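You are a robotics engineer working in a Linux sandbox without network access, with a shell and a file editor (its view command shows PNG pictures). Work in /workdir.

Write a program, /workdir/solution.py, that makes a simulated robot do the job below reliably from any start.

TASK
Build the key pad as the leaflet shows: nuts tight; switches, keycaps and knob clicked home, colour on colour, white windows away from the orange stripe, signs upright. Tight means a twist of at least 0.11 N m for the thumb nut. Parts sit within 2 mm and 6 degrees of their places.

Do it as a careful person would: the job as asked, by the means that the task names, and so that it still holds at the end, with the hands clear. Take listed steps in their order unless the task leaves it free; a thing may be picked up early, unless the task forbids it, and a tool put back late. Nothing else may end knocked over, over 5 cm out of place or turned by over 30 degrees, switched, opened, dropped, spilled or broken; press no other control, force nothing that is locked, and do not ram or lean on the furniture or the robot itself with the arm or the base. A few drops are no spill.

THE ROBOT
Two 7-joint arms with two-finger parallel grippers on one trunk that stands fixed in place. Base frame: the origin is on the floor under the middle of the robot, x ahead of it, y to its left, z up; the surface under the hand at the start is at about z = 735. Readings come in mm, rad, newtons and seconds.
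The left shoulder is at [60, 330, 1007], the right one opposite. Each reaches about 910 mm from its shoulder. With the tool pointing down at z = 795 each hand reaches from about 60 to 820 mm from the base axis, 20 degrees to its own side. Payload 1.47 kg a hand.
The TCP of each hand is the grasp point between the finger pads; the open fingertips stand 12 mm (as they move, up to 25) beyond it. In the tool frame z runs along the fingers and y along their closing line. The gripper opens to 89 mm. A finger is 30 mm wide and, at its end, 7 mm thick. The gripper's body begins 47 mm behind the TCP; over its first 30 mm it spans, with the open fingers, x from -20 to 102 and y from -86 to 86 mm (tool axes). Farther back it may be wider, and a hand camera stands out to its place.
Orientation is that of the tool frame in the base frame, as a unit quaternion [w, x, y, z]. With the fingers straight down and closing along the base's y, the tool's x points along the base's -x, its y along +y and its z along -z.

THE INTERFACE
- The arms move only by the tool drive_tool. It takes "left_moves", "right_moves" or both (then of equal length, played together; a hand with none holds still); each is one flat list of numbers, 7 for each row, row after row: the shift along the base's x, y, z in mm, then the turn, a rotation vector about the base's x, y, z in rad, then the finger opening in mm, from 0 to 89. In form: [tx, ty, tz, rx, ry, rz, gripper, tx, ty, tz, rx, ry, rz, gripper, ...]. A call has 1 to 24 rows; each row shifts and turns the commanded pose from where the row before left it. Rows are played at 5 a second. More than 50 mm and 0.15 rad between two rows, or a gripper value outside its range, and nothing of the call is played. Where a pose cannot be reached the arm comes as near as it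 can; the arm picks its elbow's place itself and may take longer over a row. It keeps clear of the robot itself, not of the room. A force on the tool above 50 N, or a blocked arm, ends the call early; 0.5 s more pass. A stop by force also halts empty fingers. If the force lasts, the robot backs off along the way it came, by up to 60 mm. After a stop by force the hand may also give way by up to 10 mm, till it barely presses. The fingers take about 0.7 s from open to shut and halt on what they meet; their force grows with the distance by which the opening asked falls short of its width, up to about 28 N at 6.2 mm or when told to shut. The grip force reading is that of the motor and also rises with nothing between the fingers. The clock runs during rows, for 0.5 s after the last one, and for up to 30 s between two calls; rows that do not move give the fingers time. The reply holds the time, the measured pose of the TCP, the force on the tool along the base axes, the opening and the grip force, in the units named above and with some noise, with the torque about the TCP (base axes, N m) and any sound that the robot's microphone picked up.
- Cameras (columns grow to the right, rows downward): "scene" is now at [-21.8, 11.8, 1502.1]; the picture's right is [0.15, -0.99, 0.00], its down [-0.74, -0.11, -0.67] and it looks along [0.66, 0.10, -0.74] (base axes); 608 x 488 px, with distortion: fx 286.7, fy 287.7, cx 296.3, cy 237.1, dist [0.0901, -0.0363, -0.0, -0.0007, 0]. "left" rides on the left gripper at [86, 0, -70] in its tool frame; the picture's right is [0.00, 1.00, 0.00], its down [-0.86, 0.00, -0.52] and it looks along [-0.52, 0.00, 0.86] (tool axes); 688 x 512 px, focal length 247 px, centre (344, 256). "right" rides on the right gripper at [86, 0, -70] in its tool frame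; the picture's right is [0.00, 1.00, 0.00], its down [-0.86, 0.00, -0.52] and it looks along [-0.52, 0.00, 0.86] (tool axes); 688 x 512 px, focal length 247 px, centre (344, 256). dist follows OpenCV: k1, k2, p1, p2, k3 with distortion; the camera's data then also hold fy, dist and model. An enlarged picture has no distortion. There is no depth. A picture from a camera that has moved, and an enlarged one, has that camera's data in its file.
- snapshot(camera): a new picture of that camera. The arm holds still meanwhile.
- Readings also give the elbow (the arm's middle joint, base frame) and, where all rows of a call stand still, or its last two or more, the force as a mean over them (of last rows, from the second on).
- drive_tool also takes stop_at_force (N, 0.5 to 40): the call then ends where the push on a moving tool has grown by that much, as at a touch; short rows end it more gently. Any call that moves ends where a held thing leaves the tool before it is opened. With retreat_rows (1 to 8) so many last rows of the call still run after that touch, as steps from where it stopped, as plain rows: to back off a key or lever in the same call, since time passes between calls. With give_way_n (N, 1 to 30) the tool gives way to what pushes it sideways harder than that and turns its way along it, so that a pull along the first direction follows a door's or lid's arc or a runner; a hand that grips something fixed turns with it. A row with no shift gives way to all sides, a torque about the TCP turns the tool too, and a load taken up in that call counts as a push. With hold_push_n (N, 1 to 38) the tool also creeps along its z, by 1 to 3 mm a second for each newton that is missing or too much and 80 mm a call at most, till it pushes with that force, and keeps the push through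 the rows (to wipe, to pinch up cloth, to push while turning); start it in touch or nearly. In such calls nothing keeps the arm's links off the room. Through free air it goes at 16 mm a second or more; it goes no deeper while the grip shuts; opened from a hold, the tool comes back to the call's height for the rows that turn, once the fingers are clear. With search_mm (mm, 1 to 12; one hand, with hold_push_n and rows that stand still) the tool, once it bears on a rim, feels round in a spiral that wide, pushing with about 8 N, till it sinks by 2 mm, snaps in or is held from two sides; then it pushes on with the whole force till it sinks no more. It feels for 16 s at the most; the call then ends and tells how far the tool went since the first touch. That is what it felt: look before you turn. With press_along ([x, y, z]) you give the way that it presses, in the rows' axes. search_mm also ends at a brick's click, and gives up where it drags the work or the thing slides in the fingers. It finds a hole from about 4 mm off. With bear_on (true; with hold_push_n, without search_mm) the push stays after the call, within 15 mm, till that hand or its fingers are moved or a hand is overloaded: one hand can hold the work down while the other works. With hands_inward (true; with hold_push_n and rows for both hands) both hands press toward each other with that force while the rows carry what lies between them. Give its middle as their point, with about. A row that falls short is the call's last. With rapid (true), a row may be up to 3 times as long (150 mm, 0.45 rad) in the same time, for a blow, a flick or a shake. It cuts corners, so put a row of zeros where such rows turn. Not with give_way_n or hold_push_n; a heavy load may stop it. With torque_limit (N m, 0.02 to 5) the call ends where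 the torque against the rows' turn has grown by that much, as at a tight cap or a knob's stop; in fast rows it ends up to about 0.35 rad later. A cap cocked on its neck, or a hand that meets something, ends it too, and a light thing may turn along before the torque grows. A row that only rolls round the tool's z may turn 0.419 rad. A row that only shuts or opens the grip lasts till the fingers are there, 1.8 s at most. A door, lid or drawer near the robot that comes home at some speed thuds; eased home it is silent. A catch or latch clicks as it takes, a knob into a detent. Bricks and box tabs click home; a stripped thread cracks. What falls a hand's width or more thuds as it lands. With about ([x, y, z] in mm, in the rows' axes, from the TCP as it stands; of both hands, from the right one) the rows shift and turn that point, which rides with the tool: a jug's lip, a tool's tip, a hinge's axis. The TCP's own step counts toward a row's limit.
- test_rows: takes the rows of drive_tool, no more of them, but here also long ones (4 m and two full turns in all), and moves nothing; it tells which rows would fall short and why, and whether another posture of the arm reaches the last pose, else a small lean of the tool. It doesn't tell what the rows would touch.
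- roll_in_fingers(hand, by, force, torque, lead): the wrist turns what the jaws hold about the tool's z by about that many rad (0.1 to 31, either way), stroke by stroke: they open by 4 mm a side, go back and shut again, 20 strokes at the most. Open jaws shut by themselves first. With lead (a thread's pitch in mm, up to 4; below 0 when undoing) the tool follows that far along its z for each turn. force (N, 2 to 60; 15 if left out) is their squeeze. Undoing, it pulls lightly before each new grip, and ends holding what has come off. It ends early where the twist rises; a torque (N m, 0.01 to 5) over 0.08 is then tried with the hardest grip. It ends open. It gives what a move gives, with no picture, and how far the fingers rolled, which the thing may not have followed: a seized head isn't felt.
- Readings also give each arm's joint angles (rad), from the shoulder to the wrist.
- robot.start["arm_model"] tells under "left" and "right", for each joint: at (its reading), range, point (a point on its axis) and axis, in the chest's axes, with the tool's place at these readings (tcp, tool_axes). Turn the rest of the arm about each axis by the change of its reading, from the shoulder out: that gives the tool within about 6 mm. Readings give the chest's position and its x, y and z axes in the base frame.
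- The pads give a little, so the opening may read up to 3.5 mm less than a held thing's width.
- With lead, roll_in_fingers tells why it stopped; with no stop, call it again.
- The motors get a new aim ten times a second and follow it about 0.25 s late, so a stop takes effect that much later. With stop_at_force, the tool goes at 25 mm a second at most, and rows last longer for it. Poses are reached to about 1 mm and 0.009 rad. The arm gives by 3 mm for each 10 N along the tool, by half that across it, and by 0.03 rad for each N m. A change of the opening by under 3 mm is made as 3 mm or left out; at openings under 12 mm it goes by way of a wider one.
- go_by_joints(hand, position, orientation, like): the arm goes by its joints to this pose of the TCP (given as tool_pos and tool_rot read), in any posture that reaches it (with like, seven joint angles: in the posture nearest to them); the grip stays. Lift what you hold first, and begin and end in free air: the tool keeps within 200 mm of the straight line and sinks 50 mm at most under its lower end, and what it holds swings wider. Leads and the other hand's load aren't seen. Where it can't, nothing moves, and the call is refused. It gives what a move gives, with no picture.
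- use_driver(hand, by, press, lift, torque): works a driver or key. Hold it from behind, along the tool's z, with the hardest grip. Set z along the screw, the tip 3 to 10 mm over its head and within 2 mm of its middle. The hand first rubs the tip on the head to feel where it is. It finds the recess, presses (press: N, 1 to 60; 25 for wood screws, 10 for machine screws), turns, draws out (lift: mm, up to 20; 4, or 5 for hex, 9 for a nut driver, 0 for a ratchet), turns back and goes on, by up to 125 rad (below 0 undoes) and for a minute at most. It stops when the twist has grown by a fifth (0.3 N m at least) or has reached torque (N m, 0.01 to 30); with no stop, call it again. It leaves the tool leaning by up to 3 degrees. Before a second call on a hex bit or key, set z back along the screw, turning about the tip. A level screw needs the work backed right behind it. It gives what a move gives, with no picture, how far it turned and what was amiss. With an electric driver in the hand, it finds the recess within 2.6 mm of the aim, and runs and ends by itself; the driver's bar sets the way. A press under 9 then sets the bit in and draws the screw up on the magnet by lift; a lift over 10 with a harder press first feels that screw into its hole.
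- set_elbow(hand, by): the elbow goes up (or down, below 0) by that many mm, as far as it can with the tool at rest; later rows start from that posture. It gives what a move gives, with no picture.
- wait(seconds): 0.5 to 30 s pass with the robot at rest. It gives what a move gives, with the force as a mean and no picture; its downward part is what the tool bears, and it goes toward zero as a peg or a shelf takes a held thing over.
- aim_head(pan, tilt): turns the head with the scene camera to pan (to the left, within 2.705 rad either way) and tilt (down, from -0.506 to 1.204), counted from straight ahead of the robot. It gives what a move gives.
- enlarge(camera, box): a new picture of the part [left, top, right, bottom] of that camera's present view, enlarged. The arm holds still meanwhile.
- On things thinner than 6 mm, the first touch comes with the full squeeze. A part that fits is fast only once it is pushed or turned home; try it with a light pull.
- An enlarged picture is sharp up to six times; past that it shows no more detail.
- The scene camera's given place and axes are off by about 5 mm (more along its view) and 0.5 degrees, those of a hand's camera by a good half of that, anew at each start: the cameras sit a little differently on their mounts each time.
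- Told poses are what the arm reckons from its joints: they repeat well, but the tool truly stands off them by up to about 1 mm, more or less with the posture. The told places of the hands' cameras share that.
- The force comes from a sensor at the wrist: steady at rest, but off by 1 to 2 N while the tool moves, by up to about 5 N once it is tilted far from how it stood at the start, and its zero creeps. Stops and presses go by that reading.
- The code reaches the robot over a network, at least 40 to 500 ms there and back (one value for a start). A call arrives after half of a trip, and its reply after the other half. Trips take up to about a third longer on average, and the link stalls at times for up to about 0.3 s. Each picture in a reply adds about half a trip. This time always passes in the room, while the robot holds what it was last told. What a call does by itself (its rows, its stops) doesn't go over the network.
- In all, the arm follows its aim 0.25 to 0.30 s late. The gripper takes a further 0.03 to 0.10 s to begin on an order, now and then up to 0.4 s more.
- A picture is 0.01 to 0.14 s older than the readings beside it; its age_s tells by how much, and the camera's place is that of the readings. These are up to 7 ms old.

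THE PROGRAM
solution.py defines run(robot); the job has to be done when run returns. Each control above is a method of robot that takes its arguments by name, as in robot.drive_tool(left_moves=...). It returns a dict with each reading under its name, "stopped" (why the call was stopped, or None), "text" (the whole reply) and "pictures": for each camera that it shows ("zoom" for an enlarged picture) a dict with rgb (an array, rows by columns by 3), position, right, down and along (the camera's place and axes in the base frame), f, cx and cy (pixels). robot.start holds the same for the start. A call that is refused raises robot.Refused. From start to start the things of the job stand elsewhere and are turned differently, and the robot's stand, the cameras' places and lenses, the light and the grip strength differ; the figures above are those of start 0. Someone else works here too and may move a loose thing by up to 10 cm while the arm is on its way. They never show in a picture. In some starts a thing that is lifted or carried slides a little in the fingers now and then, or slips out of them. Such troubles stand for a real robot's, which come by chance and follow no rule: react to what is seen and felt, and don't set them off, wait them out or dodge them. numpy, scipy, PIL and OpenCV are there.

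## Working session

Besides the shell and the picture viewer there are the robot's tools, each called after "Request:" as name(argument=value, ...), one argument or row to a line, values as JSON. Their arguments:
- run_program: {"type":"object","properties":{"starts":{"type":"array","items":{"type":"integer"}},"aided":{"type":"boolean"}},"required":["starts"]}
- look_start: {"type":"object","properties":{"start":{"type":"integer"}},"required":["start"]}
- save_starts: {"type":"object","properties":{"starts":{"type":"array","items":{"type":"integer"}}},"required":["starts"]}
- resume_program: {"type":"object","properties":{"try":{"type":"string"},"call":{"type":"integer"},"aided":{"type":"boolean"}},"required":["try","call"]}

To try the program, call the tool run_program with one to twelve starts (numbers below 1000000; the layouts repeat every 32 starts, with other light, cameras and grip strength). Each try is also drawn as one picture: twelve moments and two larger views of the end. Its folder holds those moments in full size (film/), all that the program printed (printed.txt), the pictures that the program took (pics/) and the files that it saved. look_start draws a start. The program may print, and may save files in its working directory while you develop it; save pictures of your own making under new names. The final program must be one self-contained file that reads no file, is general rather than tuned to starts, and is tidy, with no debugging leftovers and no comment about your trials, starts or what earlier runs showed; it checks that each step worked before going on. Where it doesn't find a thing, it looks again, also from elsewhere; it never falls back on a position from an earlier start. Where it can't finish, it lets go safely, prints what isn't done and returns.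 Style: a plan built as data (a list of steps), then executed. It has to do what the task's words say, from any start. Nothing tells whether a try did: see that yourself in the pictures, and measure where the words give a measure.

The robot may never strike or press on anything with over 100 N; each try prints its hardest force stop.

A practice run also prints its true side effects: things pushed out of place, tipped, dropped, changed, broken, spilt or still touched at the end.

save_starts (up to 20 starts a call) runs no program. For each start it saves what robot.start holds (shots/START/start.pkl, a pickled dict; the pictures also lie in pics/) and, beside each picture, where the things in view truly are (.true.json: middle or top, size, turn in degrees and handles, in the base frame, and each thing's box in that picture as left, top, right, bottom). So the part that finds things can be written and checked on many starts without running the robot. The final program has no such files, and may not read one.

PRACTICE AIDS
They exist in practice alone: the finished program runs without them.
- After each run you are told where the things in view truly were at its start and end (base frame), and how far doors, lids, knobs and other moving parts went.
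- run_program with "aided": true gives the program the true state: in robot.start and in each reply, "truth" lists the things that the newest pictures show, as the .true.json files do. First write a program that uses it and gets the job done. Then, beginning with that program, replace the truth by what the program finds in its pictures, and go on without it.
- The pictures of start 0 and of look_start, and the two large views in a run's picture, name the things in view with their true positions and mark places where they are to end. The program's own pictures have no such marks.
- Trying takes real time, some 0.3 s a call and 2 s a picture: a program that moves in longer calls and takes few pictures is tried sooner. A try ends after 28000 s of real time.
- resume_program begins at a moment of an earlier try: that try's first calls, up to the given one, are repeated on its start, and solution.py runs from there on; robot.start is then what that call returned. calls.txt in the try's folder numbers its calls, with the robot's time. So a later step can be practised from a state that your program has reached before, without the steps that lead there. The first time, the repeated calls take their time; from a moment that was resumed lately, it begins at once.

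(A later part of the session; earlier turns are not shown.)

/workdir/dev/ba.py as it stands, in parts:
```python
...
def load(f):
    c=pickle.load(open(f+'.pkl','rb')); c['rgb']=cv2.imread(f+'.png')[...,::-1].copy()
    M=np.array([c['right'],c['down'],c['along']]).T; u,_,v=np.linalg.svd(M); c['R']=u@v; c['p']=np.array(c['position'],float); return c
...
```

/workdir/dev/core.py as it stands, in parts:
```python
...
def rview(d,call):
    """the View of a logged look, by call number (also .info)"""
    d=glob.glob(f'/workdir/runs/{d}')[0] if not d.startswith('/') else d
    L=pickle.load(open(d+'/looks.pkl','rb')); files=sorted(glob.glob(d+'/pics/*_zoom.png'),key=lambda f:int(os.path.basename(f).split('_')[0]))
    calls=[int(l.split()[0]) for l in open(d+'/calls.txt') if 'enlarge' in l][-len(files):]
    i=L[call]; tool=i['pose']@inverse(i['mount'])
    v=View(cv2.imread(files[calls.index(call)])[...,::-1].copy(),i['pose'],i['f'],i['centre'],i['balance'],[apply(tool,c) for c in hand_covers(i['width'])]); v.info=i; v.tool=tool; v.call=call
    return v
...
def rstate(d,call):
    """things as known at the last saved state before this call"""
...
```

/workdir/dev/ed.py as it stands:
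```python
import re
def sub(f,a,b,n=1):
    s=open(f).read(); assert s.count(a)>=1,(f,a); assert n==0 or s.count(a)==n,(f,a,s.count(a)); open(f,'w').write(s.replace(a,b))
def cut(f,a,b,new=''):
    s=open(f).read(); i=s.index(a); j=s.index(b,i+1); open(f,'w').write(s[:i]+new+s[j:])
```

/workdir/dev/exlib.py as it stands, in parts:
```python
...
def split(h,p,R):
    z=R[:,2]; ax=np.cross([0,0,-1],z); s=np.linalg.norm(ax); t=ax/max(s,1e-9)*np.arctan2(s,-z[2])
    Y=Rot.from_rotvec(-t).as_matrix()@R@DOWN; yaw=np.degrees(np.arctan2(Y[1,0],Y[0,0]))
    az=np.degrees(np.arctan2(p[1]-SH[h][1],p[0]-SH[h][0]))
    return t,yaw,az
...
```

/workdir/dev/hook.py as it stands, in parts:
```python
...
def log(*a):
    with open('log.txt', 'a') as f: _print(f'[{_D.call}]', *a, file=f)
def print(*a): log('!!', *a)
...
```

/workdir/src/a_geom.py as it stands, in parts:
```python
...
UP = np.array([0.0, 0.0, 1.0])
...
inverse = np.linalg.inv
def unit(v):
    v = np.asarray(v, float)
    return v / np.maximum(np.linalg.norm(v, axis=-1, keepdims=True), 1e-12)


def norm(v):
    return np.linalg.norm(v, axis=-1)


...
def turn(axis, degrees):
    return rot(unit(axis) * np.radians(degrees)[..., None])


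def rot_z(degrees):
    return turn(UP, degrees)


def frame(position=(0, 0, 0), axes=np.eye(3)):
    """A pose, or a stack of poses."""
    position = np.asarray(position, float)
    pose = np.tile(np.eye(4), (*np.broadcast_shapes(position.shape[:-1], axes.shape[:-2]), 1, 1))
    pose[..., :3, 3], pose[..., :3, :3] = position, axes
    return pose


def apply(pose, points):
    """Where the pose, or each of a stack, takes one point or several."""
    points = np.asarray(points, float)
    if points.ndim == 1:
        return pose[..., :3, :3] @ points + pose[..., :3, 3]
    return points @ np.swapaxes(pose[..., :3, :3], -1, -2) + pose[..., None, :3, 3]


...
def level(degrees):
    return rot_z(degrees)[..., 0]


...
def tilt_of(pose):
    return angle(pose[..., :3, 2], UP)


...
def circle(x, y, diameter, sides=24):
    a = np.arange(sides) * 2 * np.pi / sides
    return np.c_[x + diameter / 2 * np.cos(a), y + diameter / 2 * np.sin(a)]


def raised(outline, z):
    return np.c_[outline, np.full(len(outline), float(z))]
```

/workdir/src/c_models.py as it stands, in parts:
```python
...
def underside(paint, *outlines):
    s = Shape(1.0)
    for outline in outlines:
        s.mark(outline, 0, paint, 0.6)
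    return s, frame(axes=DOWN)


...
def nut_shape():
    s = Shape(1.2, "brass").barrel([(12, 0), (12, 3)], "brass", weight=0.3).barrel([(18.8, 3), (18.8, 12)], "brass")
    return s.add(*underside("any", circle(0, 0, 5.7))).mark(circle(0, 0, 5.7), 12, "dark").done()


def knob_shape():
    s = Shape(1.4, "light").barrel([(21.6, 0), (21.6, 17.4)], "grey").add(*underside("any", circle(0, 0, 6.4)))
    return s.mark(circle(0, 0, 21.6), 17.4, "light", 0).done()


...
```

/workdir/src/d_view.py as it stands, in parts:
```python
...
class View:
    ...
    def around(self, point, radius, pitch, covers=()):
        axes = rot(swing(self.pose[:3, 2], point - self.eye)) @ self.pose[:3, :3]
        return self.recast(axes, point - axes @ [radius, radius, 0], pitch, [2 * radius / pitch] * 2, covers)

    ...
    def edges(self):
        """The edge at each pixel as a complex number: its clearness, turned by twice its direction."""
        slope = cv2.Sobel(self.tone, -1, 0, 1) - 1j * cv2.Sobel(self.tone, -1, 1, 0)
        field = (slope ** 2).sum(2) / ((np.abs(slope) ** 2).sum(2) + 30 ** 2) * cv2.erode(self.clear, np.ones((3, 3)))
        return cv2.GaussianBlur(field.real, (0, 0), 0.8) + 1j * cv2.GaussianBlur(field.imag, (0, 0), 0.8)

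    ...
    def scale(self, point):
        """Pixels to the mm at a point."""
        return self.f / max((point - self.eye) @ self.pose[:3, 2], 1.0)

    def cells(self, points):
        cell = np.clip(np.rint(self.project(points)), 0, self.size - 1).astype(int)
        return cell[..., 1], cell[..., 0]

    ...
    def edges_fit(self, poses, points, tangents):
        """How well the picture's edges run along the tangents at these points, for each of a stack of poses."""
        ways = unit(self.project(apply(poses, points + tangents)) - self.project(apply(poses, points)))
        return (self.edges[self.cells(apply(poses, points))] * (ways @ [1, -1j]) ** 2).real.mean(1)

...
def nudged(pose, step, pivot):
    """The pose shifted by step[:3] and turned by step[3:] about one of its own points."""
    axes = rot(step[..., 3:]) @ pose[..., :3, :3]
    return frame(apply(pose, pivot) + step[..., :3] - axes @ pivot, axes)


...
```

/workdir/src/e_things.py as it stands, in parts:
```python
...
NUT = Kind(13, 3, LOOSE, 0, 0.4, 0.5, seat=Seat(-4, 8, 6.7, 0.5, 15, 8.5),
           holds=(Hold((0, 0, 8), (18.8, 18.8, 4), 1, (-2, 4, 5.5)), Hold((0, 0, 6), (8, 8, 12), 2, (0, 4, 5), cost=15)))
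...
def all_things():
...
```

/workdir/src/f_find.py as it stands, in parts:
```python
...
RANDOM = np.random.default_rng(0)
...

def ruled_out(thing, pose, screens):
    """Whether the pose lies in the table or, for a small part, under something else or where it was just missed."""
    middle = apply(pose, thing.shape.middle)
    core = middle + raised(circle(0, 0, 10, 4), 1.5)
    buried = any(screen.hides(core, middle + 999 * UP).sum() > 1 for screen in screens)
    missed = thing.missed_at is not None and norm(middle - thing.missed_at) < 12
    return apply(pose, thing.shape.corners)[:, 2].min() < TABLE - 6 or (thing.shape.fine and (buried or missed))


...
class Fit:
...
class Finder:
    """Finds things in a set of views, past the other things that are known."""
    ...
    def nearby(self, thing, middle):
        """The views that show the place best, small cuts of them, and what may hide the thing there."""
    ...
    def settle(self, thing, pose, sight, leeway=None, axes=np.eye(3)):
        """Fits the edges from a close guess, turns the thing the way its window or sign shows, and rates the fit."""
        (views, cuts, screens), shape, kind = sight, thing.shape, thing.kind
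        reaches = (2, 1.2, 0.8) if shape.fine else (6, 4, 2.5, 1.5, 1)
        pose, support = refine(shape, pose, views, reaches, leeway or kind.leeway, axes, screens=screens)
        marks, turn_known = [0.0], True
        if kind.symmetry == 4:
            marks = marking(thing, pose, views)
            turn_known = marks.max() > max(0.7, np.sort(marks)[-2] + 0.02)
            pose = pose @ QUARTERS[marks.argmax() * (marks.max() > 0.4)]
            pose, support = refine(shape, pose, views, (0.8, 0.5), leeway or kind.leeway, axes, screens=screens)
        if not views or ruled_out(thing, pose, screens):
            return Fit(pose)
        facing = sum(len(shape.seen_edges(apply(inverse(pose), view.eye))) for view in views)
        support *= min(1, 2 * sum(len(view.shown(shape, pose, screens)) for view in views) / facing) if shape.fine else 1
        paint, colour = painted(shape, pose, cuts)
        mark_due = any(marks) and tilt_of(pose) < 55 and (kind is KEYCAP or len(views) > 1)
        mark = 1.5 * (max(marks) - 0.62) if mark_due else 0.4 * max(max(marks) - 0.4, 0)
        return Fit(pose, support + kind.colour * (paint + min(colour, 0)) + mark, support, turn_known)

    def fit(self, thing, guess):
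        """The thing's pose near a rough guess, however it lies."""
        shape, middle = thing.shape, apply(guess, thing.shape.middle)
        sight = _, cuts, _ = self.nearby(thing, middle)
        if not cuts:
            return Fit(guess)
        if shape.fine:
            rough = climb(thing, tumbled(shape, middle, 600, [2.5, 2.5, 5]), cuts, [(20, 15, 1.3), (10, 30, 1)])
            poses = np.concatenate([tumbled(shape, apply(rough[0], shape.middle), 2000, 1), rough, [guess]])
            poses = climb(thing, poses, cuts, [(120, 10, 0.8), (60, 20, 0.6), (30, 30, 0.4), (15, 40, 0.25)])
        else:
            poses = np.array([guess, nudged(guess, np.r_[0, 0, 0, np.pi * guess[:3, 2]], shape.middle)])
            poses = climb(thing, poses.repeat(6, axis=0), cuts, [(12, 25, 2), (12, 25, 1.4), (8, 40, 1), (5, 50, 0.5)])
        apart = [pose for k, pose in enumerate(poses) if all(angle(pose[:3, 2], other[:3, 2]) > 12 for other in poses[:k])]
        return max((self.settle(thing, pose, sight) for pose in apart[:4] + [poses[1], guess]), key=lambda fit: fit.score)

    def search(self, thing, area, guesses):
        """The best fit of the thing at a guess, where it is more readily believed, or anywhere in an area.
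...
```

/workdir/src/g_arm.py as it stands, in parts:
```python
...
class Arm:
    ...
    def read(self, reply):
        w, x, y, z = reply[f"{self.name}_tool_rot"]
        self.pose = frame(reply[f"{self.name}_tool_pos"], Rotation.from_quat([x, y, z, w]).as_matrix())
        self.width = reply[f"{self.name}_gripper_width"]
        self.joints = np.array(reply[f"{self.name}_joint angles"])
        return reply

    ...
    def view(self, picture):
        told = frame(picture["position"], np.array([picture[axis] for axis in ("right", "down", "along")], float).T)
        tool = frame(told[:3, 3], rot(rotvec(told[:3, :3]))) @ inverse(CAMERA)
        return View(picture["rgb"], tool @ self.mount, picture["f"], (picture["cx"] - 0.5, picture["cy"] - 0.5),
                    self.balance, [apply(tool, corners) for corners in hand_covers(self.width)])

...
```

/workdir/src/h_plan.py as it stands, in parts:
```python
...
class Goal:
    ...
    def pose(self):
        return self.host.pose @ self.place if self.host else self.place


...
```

View /tmp/a.png

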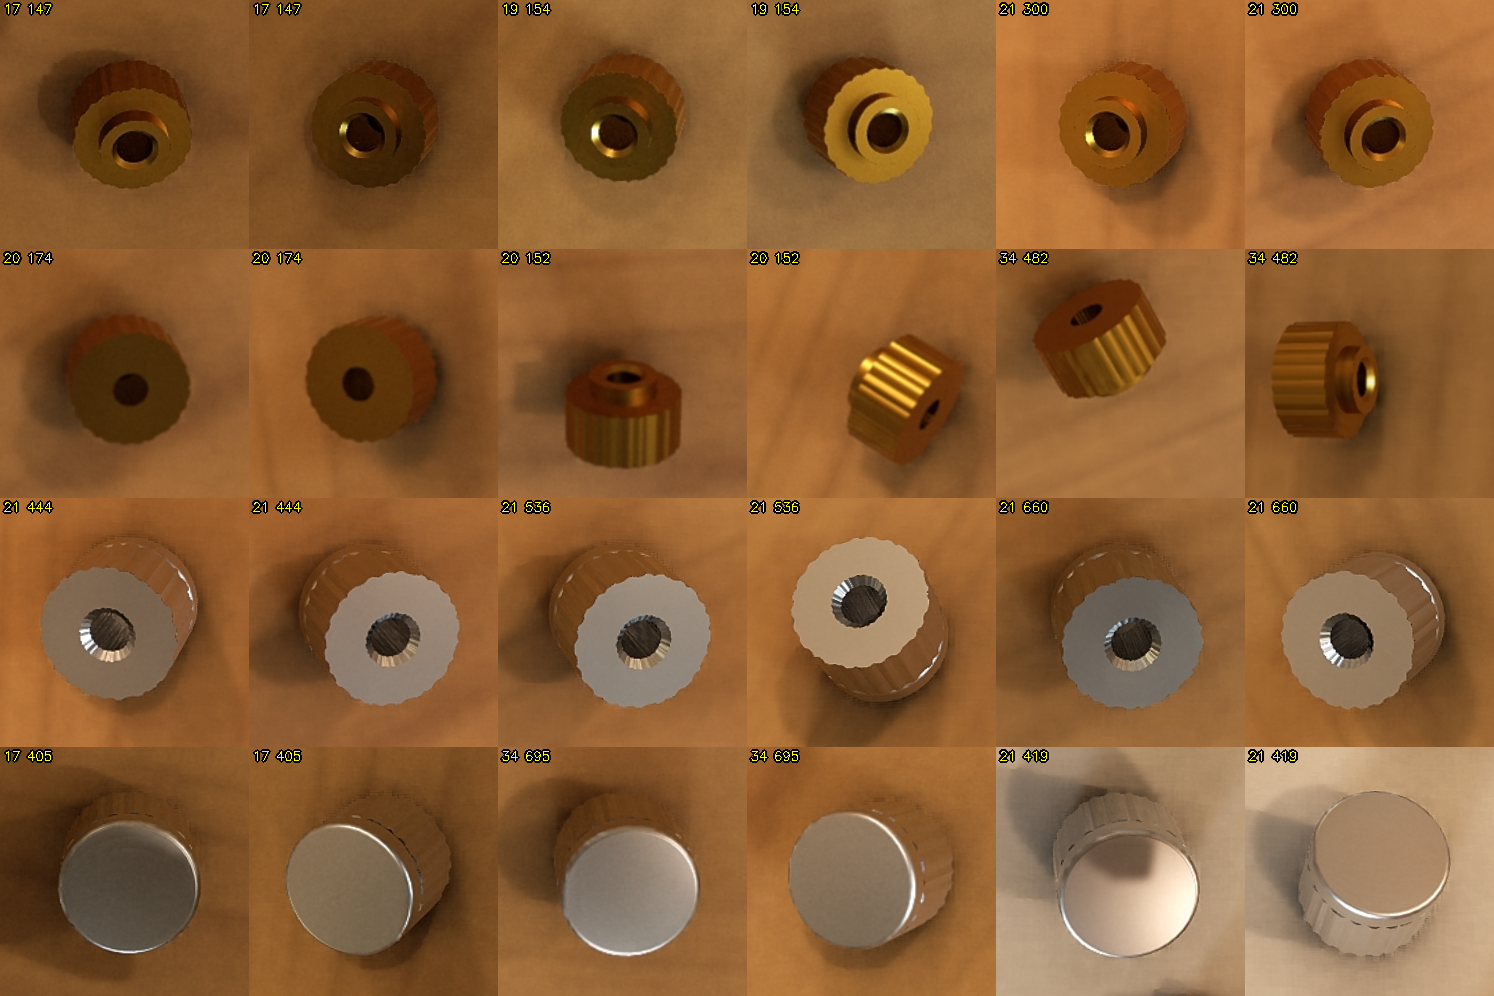

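```bash
cd /workdir; sed -n 20,149p src/b_shape.py
```

```text
LIGHT, DARK, GREY, WOOD = map(PAINTS.index, ("light", "dark", "grey", "table"))


def pierce(planes, starts, ways):
    """Where along the rays they enter and leave a convex solid."""
    room = planes[:, 3] - starts @ planes[:, :3].T
    rate = ways @ planes[:, :3].T
    rate = np.where(np.abs(rate) < 1e-9, 1e-9, rate)
    return np.where(rate < 0, room / rate, -np.inf).max(-1), np.where(rate > 0, room / rate, np.inf).min(-1)


class Shape:
    """A thing as painted convex solids, with points along the edges that a camera can see."""

    def __init__(self, spacing, paint="any"):
        self.spacing, self.paint = spacing, PAINTS.index(paint)
        self.samples = []   # point, tangent, the normals of both faces, smooth, weight
        self.solids = []    # corners, planes, paint, flat

    def edge(self, a, b, left, right, smooth, weight):
        count = max(1, round(norm(b - a) / self.spacing))
        for s in (np.arange(count) + 0.5) / count:
            self.samples.append(np.r_[a + s * (b - a), unit(b - a), left, right, smooth, weight])

    def solid(self, rings, paint, weight=1.0, flat=False):
        """Adds the convex solid through outlines at rising heights, given as (outline, z)."""
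        rings = [raised(outline, z) for outline, z in rings]
        sides = len(rings[0])
        walls = [unit(np.cross(np.roll(low, -1, 0) - low, high - low)) for low, high in zip(rings, rings[1:])]
        faces = [np.tile(-UP, (sides, 1))] + walls + [np.tile(UP, (sides, 1))]
        for k, i in product(range(len(rings)), range(sides if weight else 0)):
            corner, following = rings[k][i], rings[k][(i + 1) % sides]
            if not flat:
                self.edge(corner, following, faces[k][i], faces[k + 1][i], False, weight)
            elif k:
                self.edge(corner, following, UP, UP, False, weight)
            if k < len(walls) and not flat:
                self.edge(corner, rings[k + 1][i], walls[k][i], walls[k][i - 1], sides > 8, weight)
        planes = [np.c_[wall, np.sum(wall * ring, 1)] for wall, ring in zip(walls, rings)]
        planes += [[np.r_[-UP, -rings[0][0, 2]]], [np.r_[UP, rings[-1][0, 2]]]]
        self.solids.append((np.vstack(rings), np.vstack(planes), PAINTS.index(paint), flat))
        return self

    def slab(self, outline, low, high, paint, weight=1.0):
        return self.solid([(outline, low), (outline, high)], paint, weight)

    def block(self, rings, paint, at=(0, 0), weight=1.0):
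        return self.solid([(rectangle(*at, size, size), z) for size, z in rings], paint, weight)

    def barrel(self, rings, paint, at=(0, 0), sides=24, weight=1.0):
        return self.solid([(circle(*at, size, sides), z) for size, z in rings], paint, weight)

    def mark(self, outline, z, paint, weight=1.0):
        return self.solid([(outline, z - 0.02), (outline, z + 0.02)], paint, weight, flat=True)

    def add(self, other, pose, edges=True):
        axes = pose[:3, :3].T
        for s in other.samples if edges else ():
            self.samples.append(np.r_[apply(pose, s[:3]), (s[3:12].reshape(3, 3) @ axes).ravel(), s[12:]])
        for corners, planes, paint, flat in other.solids:
            normals = planes[:, :3] @ axes
            self.solids.append((apply(pose, corners), np.c_[normals, planes[:, 3] + normals @ pose[:3, 3]], paint, flat))
        return self

    def done(self):
        s = np.array(self.samples).reshape(-1, 14)
        self.points, self.tangents, self.left, self.right = s[:, 0:3], s[:, 3:6], s[:, 6:9], s[:, 9:12]
        self.smooth, self.weights = s[:, 12] > 0, s[:, 13]
        self.corners = np.vstack([solid[0] for solid in self.solids])
        self.middle = (self.corners.min(0) + self.corners.max(0)) / 2
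        self.radius = np.linalg.norm(self.corners - self.middle, axis=1).max()
        self.fine = self.radius < 30
        self.aspects = {}
        return self

    def cast(self, starts, way):
        """How far along parallel rays the first surface lies, and its paint."""
        depth, paints = np.full(len(starts), np.inf), np.zeros(len(starts), int)
        for _, planes, paint, _ in self.solids:
            enter, leave = pierce(planes, starts, way)
            hit = (enter < leave) & (enter <= depth + 1e-6)
            depth[hit], paints[hit] = enter[hit], paint
        return depth, paints

    def look(self, sight, count):
        """Even samples of the look from a direction, as rows: a point from the middle, its paint, 1 for a hit.

        Samples beside the shape carry its main paint.
        """
        disc = spiral(np.sqrt((np.arange(count) + 0.5) / count), np.zeros(count))
        starts = 1.1 * self.radius * disc @ rot(swing(UP, sight)).T
        depth, paints = self.cast(starts + self.middle, -sight)
        hit = np.isfinite(depth)
        return np.c_[starts - np.outer(np.where(hit, depth, 0), sight), np.where(hit, paints, self.paint), hit]

    def aspect(self, index):
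        """The look from one of the ASPECTS, and some of the edge points in it with their tangents."""
        if index not in self.aspects:
            seen = self.seen_edges(self.middle + 3000 * ASPECTS[index])
            share = np.cumsum(self.weights[seen])
            seen = seen[np.searchsorted(share, (np.arange(100) + 0.5) / 100 * share[-1])]
            self.aspects[index] = (self.look(ASPECTS[index], 260 if self.fine else 900).astype(np.float16),
                                   np.c_[self.points[seen] - self.middle, self.tangents[seen]].astype(np.float16))
        return self.aspects[index]

    @cached_property
    def face(self):
        """Points on the face that bears the last mark, and their shades at each quarter turn of the shape."""
        height = self.solids[-1][0][:, 2].max()
        points = raised(np.array(list(product(np.arange(-17, 18) * 0.3, repeat=2))), height)
        casts = [self.cast(points @ rot_z(90.0 * k) + 20 * UP, -UP) for k in range(4)]
        on = np.abs(casts[0][0] - 20) < 0.1
        return points[on], np.array([1.0 * (paints == LIGHT) - (paints == DARK) for _, paints in casts])[:, on]

    def hides(self, points, eye):
        hidden = np.zeros(len(points), bool)
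        for _, planes, _, flat in self.solids:
            if not flat:
                enter, leave = pierce(planes - [0, 0, 0, 0.06], points, eye - points)
                hidden |= np.maximum(enter, 0) < np.minimum(leave, 1)
        return hidden

    def seen_edges(self, eye):
        sight = unit(eye - self.points)
        a, b = np.sum(sight * self.left, 1), np.sum(sight * self.right, 1)
        facing = np.where(self.smooth, (a > 0) != (b > 0), np.maximum(a, b) > 0.02)
        index = np.flatnonzero(facing & (np.abs(np.sum(sight * self.tangents, 1)) < 0.94))
        return index[~self.hides(self.points[index], eye)]
```

```bash
cd /workdir; grep -n "def level" -A3 src/a_geom.py; grep -n "def circle" -A4 src/*.py; cat > /tmp/v.py <<'E'
exec(open('/workdir/dev/core.py').read())
out=[]
for d in sorted(glob.glob('/workdir/runs/02[36]_*')):
    run=os.path.basename(d); L=pickle.load(open(d+'/looks.pkl','rb'))
    for call,name,pos,t in re.findall(r'\[(\d+)\] locate (\w+ nut|knob) \w s[0-9.]+ known \[([^]]*)\] t(\d+)',open(d+'/log.txt').read()):
        call=int(call)
        if int(t)>12 or (run=='026_start21' and call>900): continue
        V=[rview(run,c) for c in sorted(c for c in L if c<=call)[-2:]]; th=all_things()[name] if 0 else None
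        top=17.4 if name=='knob' else 12; p=np.array(pos.split(),float)
        r=[]
        for v in V:
            c=v.around(p+top/2*UP,26,max(.4,.8/v.scale(p)))
            pts=p+raised(np.vstack([circle(0,0,s) for s in (9,10.5,12)]),top)
            r.append(np.abs(c.edges[c.cells(pts)]).mean())
        out.append((name[-3:],round(float(np.mean(r)),2),run[2:3]+'_'+run[9:],call))
for k in('nut','nob'): print(k,*[f'{e:.2f}' + (f'({a}:{c})' if e>.09 else '') for n,e,a,c in sorted(out) if n==k])
E
OMP_NUM_THREADS=1 python /tmp/v.py
```

```text
80:def level(degrees):
81-    return rot_z(degrees)[..., 0]
82-
83-
src/a_geom.py:109:def circle(x, y, diameter, sides=24):
src/a_geom.py-110-    a = np.arange(sides) * 2 * np.pi / sides
src/a_geom.py-111-    return np.c_[x + diameter / 2 * np.cos(a), y + diameter / 2 * np.sin(a)]
src/a_geom.py-112-
src/a_geom.py-113-
nut 0.02 0.02 0.02 0.02 0.02 0.03 0.03 0.03 0.03 0.03 0.03 0.03 0.03 0.03 0.03 0.03 0.03 0.03 0.03 0.03 0.03 0.03 0.04 0.04 0.04 0.04 0.04 0.04 0.04 0.04 0.04 0.04 0.04 0.04 0.04 0.04 0.04 0.04 0.04 0.05 0.05 0.05 0.05 0.05 0.05 0.05 0.05 0.05 0.05 0.06 0.06 0.06 0.06 0.06 0.06 0.06 0.06 0.06 0.06 0.07 0.07 0.07 0.07 0.07 0.08 0.08 0.08 0.08 0.09 0.10(3_23:298) 0.12(3_22:277) 0.12(6_34:440) 0.40(6_17:263) 0.42(6_38:272) 0.43(6_17:359) 0.44(6_38:186) 0.45(6_17:147) 0.45(6_21:396) 0.46(6_20:327) 0.46(6_21:294) 0.47(6_21:300) 0.48(6_19:289) 0.48(6_19:319) 0.48(6_20:299) 0.49(6_21:331) 0.51(6_19:178) 0.51(6_19:264) 0.52(6_19:243) 0.52(6_19:295) 0.52(6_34:604) 0.52(6_38:152) 0.53(6_17:171) 0.53(6_17:293) 0.53(6_17:380) 0.53(6_19:148) 0.54(6_17:269) 0.54(6_20:456) 0.56(6_19:154) 0.56(6_19:387) 0.56(6_34:507) 0.56(6_38:158) 0.56(6_38:255) 0.57(6_20:392) 0.57(6_21:413) 0.57(6_34:176) 0.57(6_34:535) 0.58(6_17:238) 0.58(6_20:439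) 0.58(6_34:668) 0.60(6_20:293) 0.60(6_34:653)
nob 0.03 0.03 0.03 0.03 0.04 0.05 0.05 0.06 0.06 0.07 0.08 0.08 0.08 0.09 0.09 0.10(6_34:722) 0.10(6_34:736) 0.11(3_19:1581) 0.11(6_19:436) 0.11(6_34:676) 0.12(3_22:1204) 0.14(3_17:1120) 0.15(3_18:1136) 0.15(3_20:1266) 0.15(3_23:1137) 0.15(3_23:1151) 0.15(6_20:462) 0.16(3_19:1569) 0.16(3_20:1255) 0.17(3_16:1190) 0.17(6_17:429) 0.21(3_19:1537) 0.24(6_21:419) 0.38(6_21:444) 0.38(6_21:660) 0.39(6_21:748) 0.40(6_21:438) 0.41(6_21:840) 0.42(6_21:536)
```

```bash
cd /workdir; python - <<'E'
exec(open('dev/ed.py').read())
f='src/c_models.py'
sub(f,'barrel([(12, 0), (12, 3)], "brass", weight=0.3)','barrel([(10.5, 0), (10.5, 3)], "brass", weight=0.4)')
sub(f,'underside("any", circle(0, 0, 5.7))','underside("any", circle(0, 0, 7.2))')
sub(f,'underside("any", circle(0, 0, 6.4))','underside("any", circle(0, 0, 9.0))')
f='src/f_find.py'
sub(f,'''def ruled_out(''','''def ringed(thing, pose, views):
    """How clearly the views show rings on the top of a nut or the knob. Only their undersides have any."""
    ways, top = np.tile(level(np.arange(0, 360, 15.0)), (3, 1)), thing.shape.corners[:, 2].max()
    points = ways * (np.repeat([0, 0.75, 1.5], 24)[:, None] + (4.5 if thing.kind is NUT else 3)) + top * UP
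    facing = [view for view in views if unit(apply(inverse(pose), view.eye))[2] > 0.3]
    return np.mean([view.edges_fit(pose[None], points, np.cross(UP, ways))[0] for view in facing] or 0.0)


def ruled_out(''')
sub(f,'''        return Fit(pose, support + kind.colour''','''        mark -= 1.5 * max(ringed(thing, pose, cuts) - 0.2, 0) if kind.symmetry == 0 else 0
        return Fit(pose, support + kind.colour''')
sub(f,'''        return max((self.settle(thing, pose, sight) for pose in apart[:4] + [poses[1], guess]), key=lambda fit: fit.score)
''','''        best = max((self.settle(thing, pose, sight) for pose in apart[:4] + [poses[1], guess]), key=lambda fit: fit.score)
        if thing.kind.symmetry:
            return best
        barrel = shape.corners[norm(shape.corners[:, :2]) > 9].mean(0)
        other_way_up = nudged(best.pose, np.r_[0, 0, 0, np.pi * best.pose[:3, 0]], barrel)
        return max(best, self.settle(thing, other_way_up, sight), key=lambda fit: fit.score)
''')
E
cat > /tmp/v.py <<'E'
exec(open('/workdir/dev/core.py').read())
out=[]
for d in sorted(glob.glob('/workdir/runs/'+sys.argv[1])):
    run=os.path.basename(d); L=pickle.load(open(d+'/looks.pkl','rb'))
    for call,name,s,pos,t,y,rest in re.findall(r'\[(\d+)\] locate (\w+ nut|knob) \w s([0-9.]+) known \[([^]]*)\] t(\d+) y([-0-9]+)(.*)',open(d+'/log.txt').read()):
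        call=int(call)
        if (run=='026_start21' and call>900): continue
        V=[rview(run,c) for c in sorted(c for c in L if c<=call)[-2:]]; T=rstate(run,call-1); th=T[name]
        p=np.array(pos.split(),float); F=Finder(V,T.values())
        f=F.fit(th,frame(p)); sh=th.shape; sight=F.nearby(th,apply(f.pose,sh.middle))
        g=F.settle(th,nudged(f.pose,np.r_[0,0,0,np.pi*f.pose[:3,0]],sh.corners[norm(sh.corners[:,:2])>9].mean(0)),sight)
        m=re.search(r'true t(\d+)',rest)
        print(run[2:3]+'_'+run[9:],call,name[-3:],f'was {s} t{t} now {f.score:.2f} t{tilt_of(f.pose):.0f} e{f.support:.2f} flip {g.score:.2f} ring {ringed(th,f.pose,sight[1]):.2f}/{ringed(th,g.pose,sight[1]):.2f}', 'T'+m[1] if m else '')
E
(OMP_NUM_THREADS=1 python /tmp/v.py '026_*' > /tmp/o1.txt 2>&1 & OMP_NUM_THREADS=1 python /tmp/v.py '023_*' > /tmp/o2.txt 2>&1; wait); paste - - < /tmp/o1.txt | cut -c1-170; awk '{print $3,$9,$8-$12}' /tmp/o2.txt | sort -k3 -n | head -12 | tr '\n' ';'; grep nob /tmp/o2.txt | paste - -
```

```text
6_17 128 nut was 1.42 t0 now 1.22 t0 e0.91 flip 0.98 ring 0.01/0.00 T0	6_17 147 nut was 1.00 t0 now 1.05 t180 e0.84 flip 0.84 ring 0.00/0.31 T180
6_17 171 nut was 1.13 t0 now 0.98 t180 e0.83 flip 0.81 ring 0.00/0.28 T180	6_17 238 nut was 0.99 t0 now 1.03 t180 e0.86 flip 0.60 ring 0.00/0.46 T180
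6_17 244 nut was 1.17 t0 now 1.16 t0 e0.92 flip 0.93 ring 0.00/0.00 T0	6_17 263 nut was 0.99 t1 now 1.06 t180 e0.83 flip 0.81 ring 0.00/0.31 
6_17 269 nut was 1.16 t0 now 0.99 t180 e0.80 flip 0.63 ring 0.00/0.42 	6_17 293 nut was 1.15 t0 now 0.99 t180 e0.83 flip 0.83 ring 0.00/0.28 T180
6_17 359 nut was 1.00 t1 now 1.01 t179 e0.80 flip 0.81 ring 0.00/0.32 T180	6_17 380 nut was 1.19 t0 now 1.00 t179 e0.84 flip 0.68 ring 0.00/0.40 T180
6_17 386 nob was 1.05 t1 now 0.84 t1 e0.81 flip 0.29 ring 0.00/0.00 	6_17 405 nob was 0.81 t1 now 0.81 t1 e0.77 flip 0.23 ring -0.00/0.00 
6_17 429 nob was 1.06 t0 now 0.86 t1 e0.76 flip 0.26 ring -0.02/0.00 	6_17 445 nob was 1.08 t1 now 0.88 t1 e0.78 flip 0.35 ring -0.00/0.00 
6_19 129 nut was 1.35 t0 now 1.15 t0 e0.93 flip 0.94 ring -0.00/0.00 T0	6_19 148 nut was 0.99 t0 now 1.05 t180 e0.83 flip 0.75 ring 0.00/0.36 T180
6_19 154 nut was 1.21 t0 now 1.09 t180 e0.84 flip 0.72 ring 0.00/0.40 T180	6_19 178 nut was 1.17 t1 now 1.02 t180 e0.84 flip 0.88 ring 0.00/0.23 T180
6_19 243 nut was 0.97 t1 now 0.99 t179 e0.77 flip 0.91 ring 0.00/0.20 T180	6_19 264 nut was 1.16 t1 now 0.97 t179 e0.83 flip 0.69 ring 0.00/0.37 T180
6_19 270 nut was 1.38 t0 now 1.18 t0 e0.93 flip 0.97 ring 0.02/0.00 T0	6_19 289 nut was 0.97 t3 now 1.12 t180 e0.78 flip 0.81 ring 0.00/0.36 
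6_19 295 nut was 1.27 t1 now 1.13 t180 e0.83 flip 0.79 ring 0.00/0.38 	6_19 319 nut was 1.20 t0 now 1.01 t180 e0.83 flip 0.88 ring 0.00/0.24 T180
6_19 387 nut was 1.01 t1 now 1.04 t180 e0.87 flip 0.67 ring 0.00/0.43 T180	6_19 393 nob was 0.92 t2 now 0.70 t2 e0.70 flip 0.23 ring 0.00/0.00 
6_19 436 nob was 0.95 t3 now 0.72 t2 e0.73 flip 0.25 ring 0.00/0.00 	6_20 133 nut was 1.15 t0 now 1.16 t0 e0.92 flip 0.93 ring -0.00/0.00 T0
6_20 152 nut was 0.94 t90 now 0.82 t90 e0.73 flip 0.81 ring 0.11/0.31 T90	6_20 174 nut was 1.14 t0 now 1.14 t0 e0.85 flip 0.90 ring 0.01/0.00 T0
6_20 200 nut was 1.27 t1 now 1.08 t1 e0.87 flip 0.87 ring 0.01/0.00 T0	6_20 268 nut was 1.13 t0 now 1.10 t0 e0.84 flip 0.91 ring -0.00/0.00 T0
6_20 274 nut was 1.34 t0 now 1.14 t0 e0.93 flip 0.91 ring 0.03/0.00 T0	6_20 293 nut was 0.80 t1 now 0.87 t179 e0.82 flip 0.54 ring 0.00/0.37 
6_20 299 nut was 1.16 t1 now 1.03 t179 e0.82 flip 0.86 ring 0.00/0.26 	6_20 327 nut was 1.14 t1 now 0.94 t179 e0.79 flip 0.89 ring 0.00/0.21 T180
6_20 392 nut was 0.88 t0 now 0.90 t179 e0.82 flip 0.58 ring 0.00/0.39 T180	6_20 439 nut was 1.11 t1 now 0.94 t179 e0.81 flip 0.59 ring 0.00/0.41 T180
6_20 456 nut was 1.07 t1 now 0.89 t180 e0.77 flip 0.61 ring 0.00/0.37 T180	6_20 462 nob was 0.93 t3 now 0.71 t1 e0.71 flip 0.20 ring 0.00/0.00 
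6_21 135 nut was 1.44 t1 now 1.23 t1 e0.94 flip 1.01 ring 0.02/0.00 T0	6_21 154 nut was 0.98 t90 now 1.02 t90 e0.89 flip 0.82 ring 0.20/0.11 T90
6_21 176 nut was 1.19 t0 now 1.20 t0 e0.92 flip 0.98 ring 0.01/0.00 T0	6_21 202 nut was 1.15 t0 now 0.96 t0 e0.91 flip 0.72 ring 0.02/0.00 T0
6_21 269 nut was 1.13 t0 now 1.12 t0 e0.91 flip 0.88 ring 0.01/0.00 T0	6_21 275 nut was 1.39 t1 now 1.19 t1 e0.91 flip 0.97 ring -0.00/0.00 T0
6_21 294 nut was 1.01 t1 now 1.07 t179 e0.83 flip 0.88 ring 0.00/0.28 T180	6_21 300 nut was 1.24 t1 now 1.13 t180 e0.84 flip 0.83 ring 0.00/0.34 T180
6_21 331 nut was 1.19 t1 now 1.02 t179 e0.82 flip 0.96 ring 0.00/0.21 T180	6_21 396 nut was 0.99 t0 now 1.00 t180 e0.84 flip 0.79 ring 0.00/0.33 T180
6_21 413 nut was 1.16 t1 now 1.00 t179 e0.84 flip 0.58 ring 0.00/0.47 T180	6_21 419 nob was 0.96 t1 now 0.78 t2 e0.78 flip 0.27 ring 0.00/0.00 
6_21 438 nob was 0.88 t0 now 0.48 t0 e0.83 flip 0.40 ring 0.48/0.00 	6_21 444 nob was 1.00 t1 now 0.42 t1 e0.75 flip 0.35 ring 0.44/0.00 
6_21 536 nob was 1.00 t1 now 0.28 t177 e0.25 flip 0.22 ring 0.00/0.58 	6_21 660 nob was 1.05 t1 now 0.41 t1 e0.79 flip 0.38 ring 0.50/0.00 
6_21 748 nob was 1.02 t1 now 0.35 t1 e0.78 flip 0.29 ring 0.50/0.00 	6_21 840 nob was 1.06 t1 now 0.38 t1 e0.80 flip 0.32 ring 0.52/0.00 
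6_34 130 nut was 1.16 t0 now 1.16 t1 e0.90 flip 0.95 ring 0.01/0.00 T0	6_34 150 nut was 0.85 t90 now 1.05 t90 e0.90 flip 0.84 ring 0.19/0.11 T90
6_34 176 nut was 1.02 t0 now 1.13 t180 e0.87 flip 0.68 ring 0.00/0.42 	6_34 200 nut was 0.15 t77 now 0.15 t104 e0.17 flip 0.15 ring 0.00/0.01 T0
6_34 240 nut was 1.31 t1 now 1.11 t0 e0.93 flip 0.90 ring 0.01/0.00 T0	6_34 266 nut was 1.34 t1 now 1.12 t1 e0.90 flip 0.89 ring 0.00/0.00 T0
6_34 335 nut was 1.06 t0 now 1.06 t0 e0.86 flip 0.83 ring 0.01/0.00 T0	6_34 341 nut was 1.29 t84 now 1.09 t84 e0.89 flip 0.91 ring 0.09/0.00 T83
6_34 360 nut was 0.63 t148 now 0.65 t72 e0.49 flip 0.64 ring 0.08/0.00 T90	6_34 400 nut was 0.59 t160 now 0.59 t14 e0.44 flip 0.59 ring 0.09/0.00 T90
6_34 440 nut was 0.25 t3 now 0.37 t3 e0.39 flip 0.30 ring -0.03/0.00 T0	6_34 482 nut was 1.03 t90 now 1.07 t90 e0.87 flip 0.89 ring 0.16/0.20 T90
6_34 507 nut was 1.01 t1 now 1.09 t179 e0.80 flip 0.64 ring 0.00/0.44 T180	6_34 535 nut was 1.06 t1 now 0.91 t179 e0.82 flip 0.71 ring 0.00/0.29 T180
6_34 604 nut was 1.05 t1 now 1.09 t179 e0.83 flip 0.80 ring 0.00/0.37 T180	6_34 653 nut was 0.87 t1 now 0.92 t179 e0.84 flip 0.50 ring 0.00/0.45 T180
6_34 668 nut was 1.11 t1 now 0.93 t179 e0.83 flip 0.56 ring 0.00/0.42 T180	6_34 676 nob was 0.95 t3 now 0.73 t1 e0.73 flip 0.22 ring 0.00/0.00 
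6_34 695 nob was 0.76 t1 now 0.77 t1 e0.70 flip 0.25 ring 0.00/0.00 	6_34 722 nob was 1.14 t1 now 0.94 t1 e0.83 flip 0.32 ring 0.00/0.00 
6_34 736 nob was 1.11 t1 now 0.91 t1 e0.80 flip 0.29 ring 0.01/0.00 	6_38 133 nut was 1.43 t0 now 1.23 t0 e0.95 flip 1.00 ring 0.01/0.00 T0
6_38 152 nut was 1.03 t0 now 1.10 t180 e0.84 flip 0.79 ring 0.00/0.36 	6_38 158 nut was 1.04 t0 now 0.89 t180 e0.82 flip 0.54 ring 0.00/0.39 
6_38 186 nut was 1.17 t0 now 0.98 t180 e0.79 flip 0.94 ring 0.00/0.22 T180	6_38 255 nut was 0.96 t0 now 1.00 t179 e0.82 flip 0.67 ring 0.00/0.39 T180
6_38 272 nut was 1.22 t0 now 1.01 t180 e0.83 flip 0.84 ring 0.00/0.33 T180	6_38 283 nut was 1.37 t0 now 1.18 t0 e0.93 flip 0.96 ring 0.01/0.00 T0
nut t1 0.17;nut t1 0.17;nut t0 0.18;nut t0 0.18;nut t0 0.18;nut t1 0.18;nut t1 0.18;nut t0 0.19;nut t1 0.19;nut t0 0.2;nut t1 0.2;nut t1 0.2;3_16 1190 nob was 0.97 t6 now 0.80 t6 e0.79 flip 0.23 ring -0.02/0.00 	3_16 1214 nob was 1.12 t1 now 0.91 t1 e0.79 flip 0.30 ring 0.01/0.00 
3_16 1226 nob was 1.11 t0 now 0.91 t0 e0.80 flip 0.32 ring 0.03/0.00 	3_17 1120 nob was 1.04 t1 now 0.83 t2 e0.81 flip 0.21 ring 0.00/0.00 
3_17 1145 nob was 0.89 t1 now 0.88 t1 e0.77 flip 0.31 ring 0.00/0.00 	3_17 1158 nob was 1.06 t1 now 0.86 t1 e0.76 flip 0.34 ring -0.00/0.00 
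3_18 1136 nob was 1.00 t1 now 0.81 t1 e0.79 flip 0.30 ring -0.01/0.00 	3_18 1160 nob was 1.11 t1 now 0.91 t1 e0.81 flip 0.32 ring 0.00/0.00 
3_18 1174 nob was 1.08 t0 now 0.88 t1 e0.79 flip 0.30 ring 0.01/0.00 	3_19 1537 nob was 0.96 t6 now 0.73 t5 e0.72 flip 0.30 ring -0.00/0.00 
3_19 1569 nob was 1.14 t1 now 0.93 t1 e0.81 flip 0.34 ring -0.01/0.00 	3_19 1581 nob was 1.10 t1 now 0.90 t1 e0.78 flip 0.32 ring 0.00/0.00 
3_20 1233 nob was 0.86 t2 now 0.68 t2 e0.70 flip 0.22 ring 0.00/0.00 	3_20 1255 nob was 1.11 t2 now 0.90 t2 e0.79 flip 0.30 ring 0.01/0.00 
3_20 1266 nob was 1.08 t2 now 0.87 t2 e0.76 flip 0.38 ring -0.01/0.00 	3_22 1169 nob was 1.02 t1 now 0.81 t1 e0.77 flip 0.30 ring 0.00/0.00 
3_22 1191 nob was 0.84 t1 now 0.84 t1 e0.73 flip 0.27 ring -0.00/0.00 	3_22 1204 nob was 1.11 t1 now 0.90 t1 e0.80 flip 0.27 ring 0.02/0.00 
3_23 1111 nob was 0.70 t4 now 0.72 t1 e0.73 flip 0.26 ring -0.00/0.00 	3_23 1137 nob was 1.12 t1 now 0.91 t1 e0.80 flip 0.29 ring -0.01/0.00 
3_23 1151 nob was 1.14 t1 now 0.94 t1 e0.83 flip 0.29 ring -0.01/0.00 	
```

```bash
cd /workdir; python - <<'E'
exec(open('dev/ed.py').read())
f='src/f_find.py'
cut(f,'''    ways, top = np.tile(level(''','''    return np.mean([view.edges_fit''','''    radius, steep = (4.5, 0.6) if thing.kind is NUT else (3.0, 0.3)
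    ways = np.tile(level(np.arange(0, 360, 15.0)), (3, 1))
    points = ways * (radius + np.repeat([0, 0.75, 1.5], 24))[:, None] + thing.shape.corners[:, 2].max() * UP
    facing = [view for view in views if unit(apply(inverse(pose), view.eye))[2] > steep]
''')
sub(f,'max(ringed(thing, pose, cuts) - 0.2, 0)','max(ringed(thing, pose, cuts) - 0.1, 0)')
sub(f,'''        barrel = shape.corners[norm(shape.corners[:, :2]) > 9].mean(0)
        other_way_up = nudged(best.pose, np.r_[0, 0, 0, np.pi * best.pose[:3, 0]], barrel)
''','''        barrel = shape.corners[norm(shape.corners[:, :2]) > 9]
        other_way_up = nudged(best.pose, np.r_[0, 0, 0, np.pi * best.pose[:3, 0]], (barrel.min(0) + barrel.max(0)) / 2)
''')
E
sed -i "s/        call=int(call)$/        call=int(call)\n        if name!='knob' and int(t)<20 and call not in(186,331,327): continue/" /tmp/v.py
(OMP_NUM_THREADS=1 python /tmp/v.py '026_*' > /tmp/o1.txt 2>&1 & OMP_NUM_THREADS=1 python /tmp/v.py '02[23]_*' > /tmp/o2.txt 2>&1; wait); paste - - < /tmp/o1.txt | cut -c1-170; awk '{print $3,$9,$8,$8-$12}' /tmp/o2.txt | sort -k4 -n | tr '\n' ';'
```

```text
6_17 386 nob was 1.05 t1 now 0.84 t1 e0.80 flip 0.30 ring 0.00/0.00 	6_17 405 nob was 0.81 t1 now 0.80 t1 e0.76 flip 0.23 ring -0.00/0.00 
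6_17 429 nob was 1.06 t0 now 0.87 t0 e0.77 flip 0.31 ring -0.02/0.00 	6_17 445 nob was 1.08 t1 now 0.87 t1 e0.77 flip 0.34 ring -0.00/0.00 
6_19 393 nob was 0.92 t2 now 0.71 t2 e0.71 flip 0.31 ring 0.00/0.00 	6_19 436 nob was 0.95 t3 now 0.72 t2 e0.73 flip 0.24 ring 0.00/0.00 
6_20 152 nut was 0.94 t90 now 0.96 t90 e0.85 flip 0.81 ring 0.00/0.00 T90	6_20 327 nut was 1.14 t1 now 0.94 t179 e0.79 flip 0.74 ring 0.00/0.22 T180
6_20 462 nob was 0.93 t3 now 0.72 t3 e0.72 flip 0.18 ring 0.00/0.00 	6_21 154 nut was 0.98 t90 now 0.51 t174 e0.42 flip 0.46 ring 0.00/0.03 T90
6_21 331 nut was 1.19 t1 now 1.02 t179 e0.82 flip 0.81 ring 0.00/0.21 T180	6_21 419 nob was 0.96 t1 now 0.78 t2 e0.78 flip 0.27 ring 0.00/0.00 
6_21 438 nob was 0.88 t0 now 0.85 t180 e0.81 flip -1.00 ring 0.00/0.17 	6_21 444 nob was 1.00 t1 now 0.81 t179 e0.77 flip -1.00 ring 0.00/-0.05 
6_21 536 nob was 1.00 t1 now 0.81 t179 e0.77 flip -1.00 ring 0.00/-0.09 	6_21 660 nob was 1.05 t1 now 0.87 t179 e0.81 flip -1.00 ring 0.00/-0.07 
6_21 748 nob was 1.02 t1 now 0.82 t179 e0.78 flip -1.00 ring 0.00/-0.06 	6_21 840 nob was 1.06 t1 now 0.86 t179 e0.81 flip -1.00 ring 0.00/-0.09 
6_34 150 nut was 0.85 t90 now 0.67 t32 e0.58 flip 0.63 ring 0.02/0.00 T90	6_34 200 nut was 0.15 t77 now 0.14 t105 e0.17 flip 0.06 ring 0.00/-0.01 T0
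6_34 341 nut was 1.29 t84 now 1.09 t84 e0.89 flip 0.90 ring 0.00/0.00 T83	6_34 360 nut was 0.63 t148 now 0.62 t156 e0.45 flip 0.60 ring 0.00/0.01 T90
6_34 400 nut was 0.59 t160 now 1.10 t90 e0.88 flip 0.87 ring 0.00/0.00 T90	6_34 482 nut was 1.03 t90 now 1.07 t90 e0.87 flip 0.90 ring 0.00/0.00 T90
6_34 676 nob was 0.95 t3 now 0.73 t1 e0.73 flip 0.22 ring 0.00/0.00 	6_34 695 nob was 0.76 t1 now 0.77 t1 e0.70 flip 0.25 ring 0.00/0.00 
6_34 722 nob was 1.14 t1 now 0.93 t1 e0.82 flip 0.32 ring 0.00/0.00 	6_34 736 nob was 1.11 t1 now 0.91 t1 e0.80 flip 0.30 ring 0.00/0.00 
6_38 186 nut was 1.17 t0 now 0.98 t180 e0.79 flip 0.79 ring 0.00/0.22 T180	
nut t0 1.12 0.26;nob t0 0.81 0.43;nob t2 0.72 0.43;nob t5 0.73 0.43;nob t6 0.77 0.43;nob t1 0.72 0.46;nob t2 0.68 0.46;nob t6 0.69 0.47;nob t1 0.71 0.48;nob t1 0.86 0.49;nob t2 0.79 0.5;nob t0 0.83 0.52;nob t1 0.87 0.52;nob t1 0.87 0.52;nob t0 0.90 0.53;nob t1 0.81 0.53;nob t3 0.75 0.53;nob t4 0.79 0.53;nob t1 0.81 0.54;nob t2 0.78 0.55;nob t0 0.88 0.56;nob t1 0.86 0.56;nob t0 0.89 0.57;nob t1 0.84 0.57;nob t0 0.91 0.58;nob t1 0.84 0.58;nob t1 0.90 0.58;nob t1 0.90 0.58;nob t1 0.90 0.58;nob t1 0.90 0.58;nob t1 0.91 0.58;nob t1 0.88 0.59;nob t1 0.93 0.59;nob t1 0.82 0.6;nob t1 0.91 0.6;nob t0 0.93 0.61;nob t1 0.91 0.61;nob t1 0.90 0.63;nob t1 0.90 0.63;nob t1 0.91 0.63;nob t1 0.91 0.63;nob t1 0.94 0.63;nob t1 0.94 0.64;nob t2 0.90 0.64;nob t1 0.95 0.65;nob t1 0.94 0.66;
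```

```bash
cd /workdir; cat > /tmp/w.py <<'E'
exec(open('/workdir/dev/core.py').read())
if sys.argv[1]=='1':
    def tumbled(shape, middle, count, spread):
        axes = Rotation.random(count, RANDOM).as_matrix()
        axes[::3] = rot_z(RANDOM.uniform(0, 360, len(axes[::3])))
        axes[1::3] = rot_z(RANDOM.uniform(0, 360, len(axes[1::3]))) @ turn((1,0,0),90.)
        axes[2::3] = rot_z(RANDOM.uniform(0, 360, len(axes[2::3]))) @ turn((1,0,0),90.)
        return frame(middle + RANDOM.normal(size=(count, 3)) * spread - axes @ shape.middle, axes)
for run,call,name,p in (('026_start20',152,'left nut',(491.2,-219.7,744.4)),('026_start21',154,'left nut',(490.9,-220.9,744.9)),('026_start34',150,'left nut',(474.5,-219.8,744.8)),('026_start34',360,'right nut',(526,223,744)),('026_start34',400,'right nut',(526,223,744)),('026_start34',482,'right nut',(526,223,744))):
    L=pickle.load(open(f'runs/{run}/looks.pkl','rb')); V=[rview(run,c) for c in sorted(c for c in L if c<=call)[-2:]]; T=rstate(run,call-1); th=T[name]; F=Finder(V,T.values()); o=[]
    for k in range(6):
        m=np.array(p)+RANDOM.uniform(-10,10,3)*[1,1,0]; f=F.search(th,m[:2]+np.array([[-45.],[45.]]),[frame(m-6*UP)]); o.append(f'{f.score:.2f}t{tilt_of(f.pose):.0f}')
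    print(sys.argv[1],run,call,*o)
E
(OMP_NUM_THREADS=1 python /tmp/w.py 0 > /tmp/o1.txt 2>&1 & OMP_NUM_THREADS=1 python /tmp/w.py 1 > /tmp/o2.txt 2>&1; wait); cat /tmp/o1.txt /tmp/o2.txt
```

```text
0 026_start20 152 0.97t90 0.55t150 0.97t90 0.95t90 0.96t90 0.81t90
0 026_start21 154 1.02t90 1.02t90 1.02t90 1.02t90 0.51t171 1.02t90
0 026_start34 150 1.05t90 1.05t90 1.05t90 1.04t90 1.05t90 1.05t90
0 026_start34 360 1.09t90 1.09t90 1.09t90 1.09t90 1.09t90 1.09t90
0 026_start34 400 0.59t166 0.59t159 0.57t172 1.10t90 0.57t171 0.59t14
0 026_start34 482 1.08t90 1.08t90 1.07t90 1.07t90 1.08t90 1.07t90
1 026_start20 152 0.97t90 0.97t90 0.97t90 0.97t90 0.97t90 0.97t90
1 026_start21 154 1.02t90 1.02t90 1.02t90 1.02t90 1.02t90 1.02t90
1 026_start34 150 1.05t90 1.05t90 1.04t90 1.05t90 1.05t90 1.04t90
1 026_start34 360 1.09t90 1.09t90 1.09t90 1.09t90 1.10t90 1.09t90
1 026_start34 400 0.57t170 1.09t90 1.09t90 1.10t90 0.57t167 1.09t90
1 026_start34 482 1.07t90 1.08t90 1.07t90 1.08t90 1.08t90 1.08t90
```

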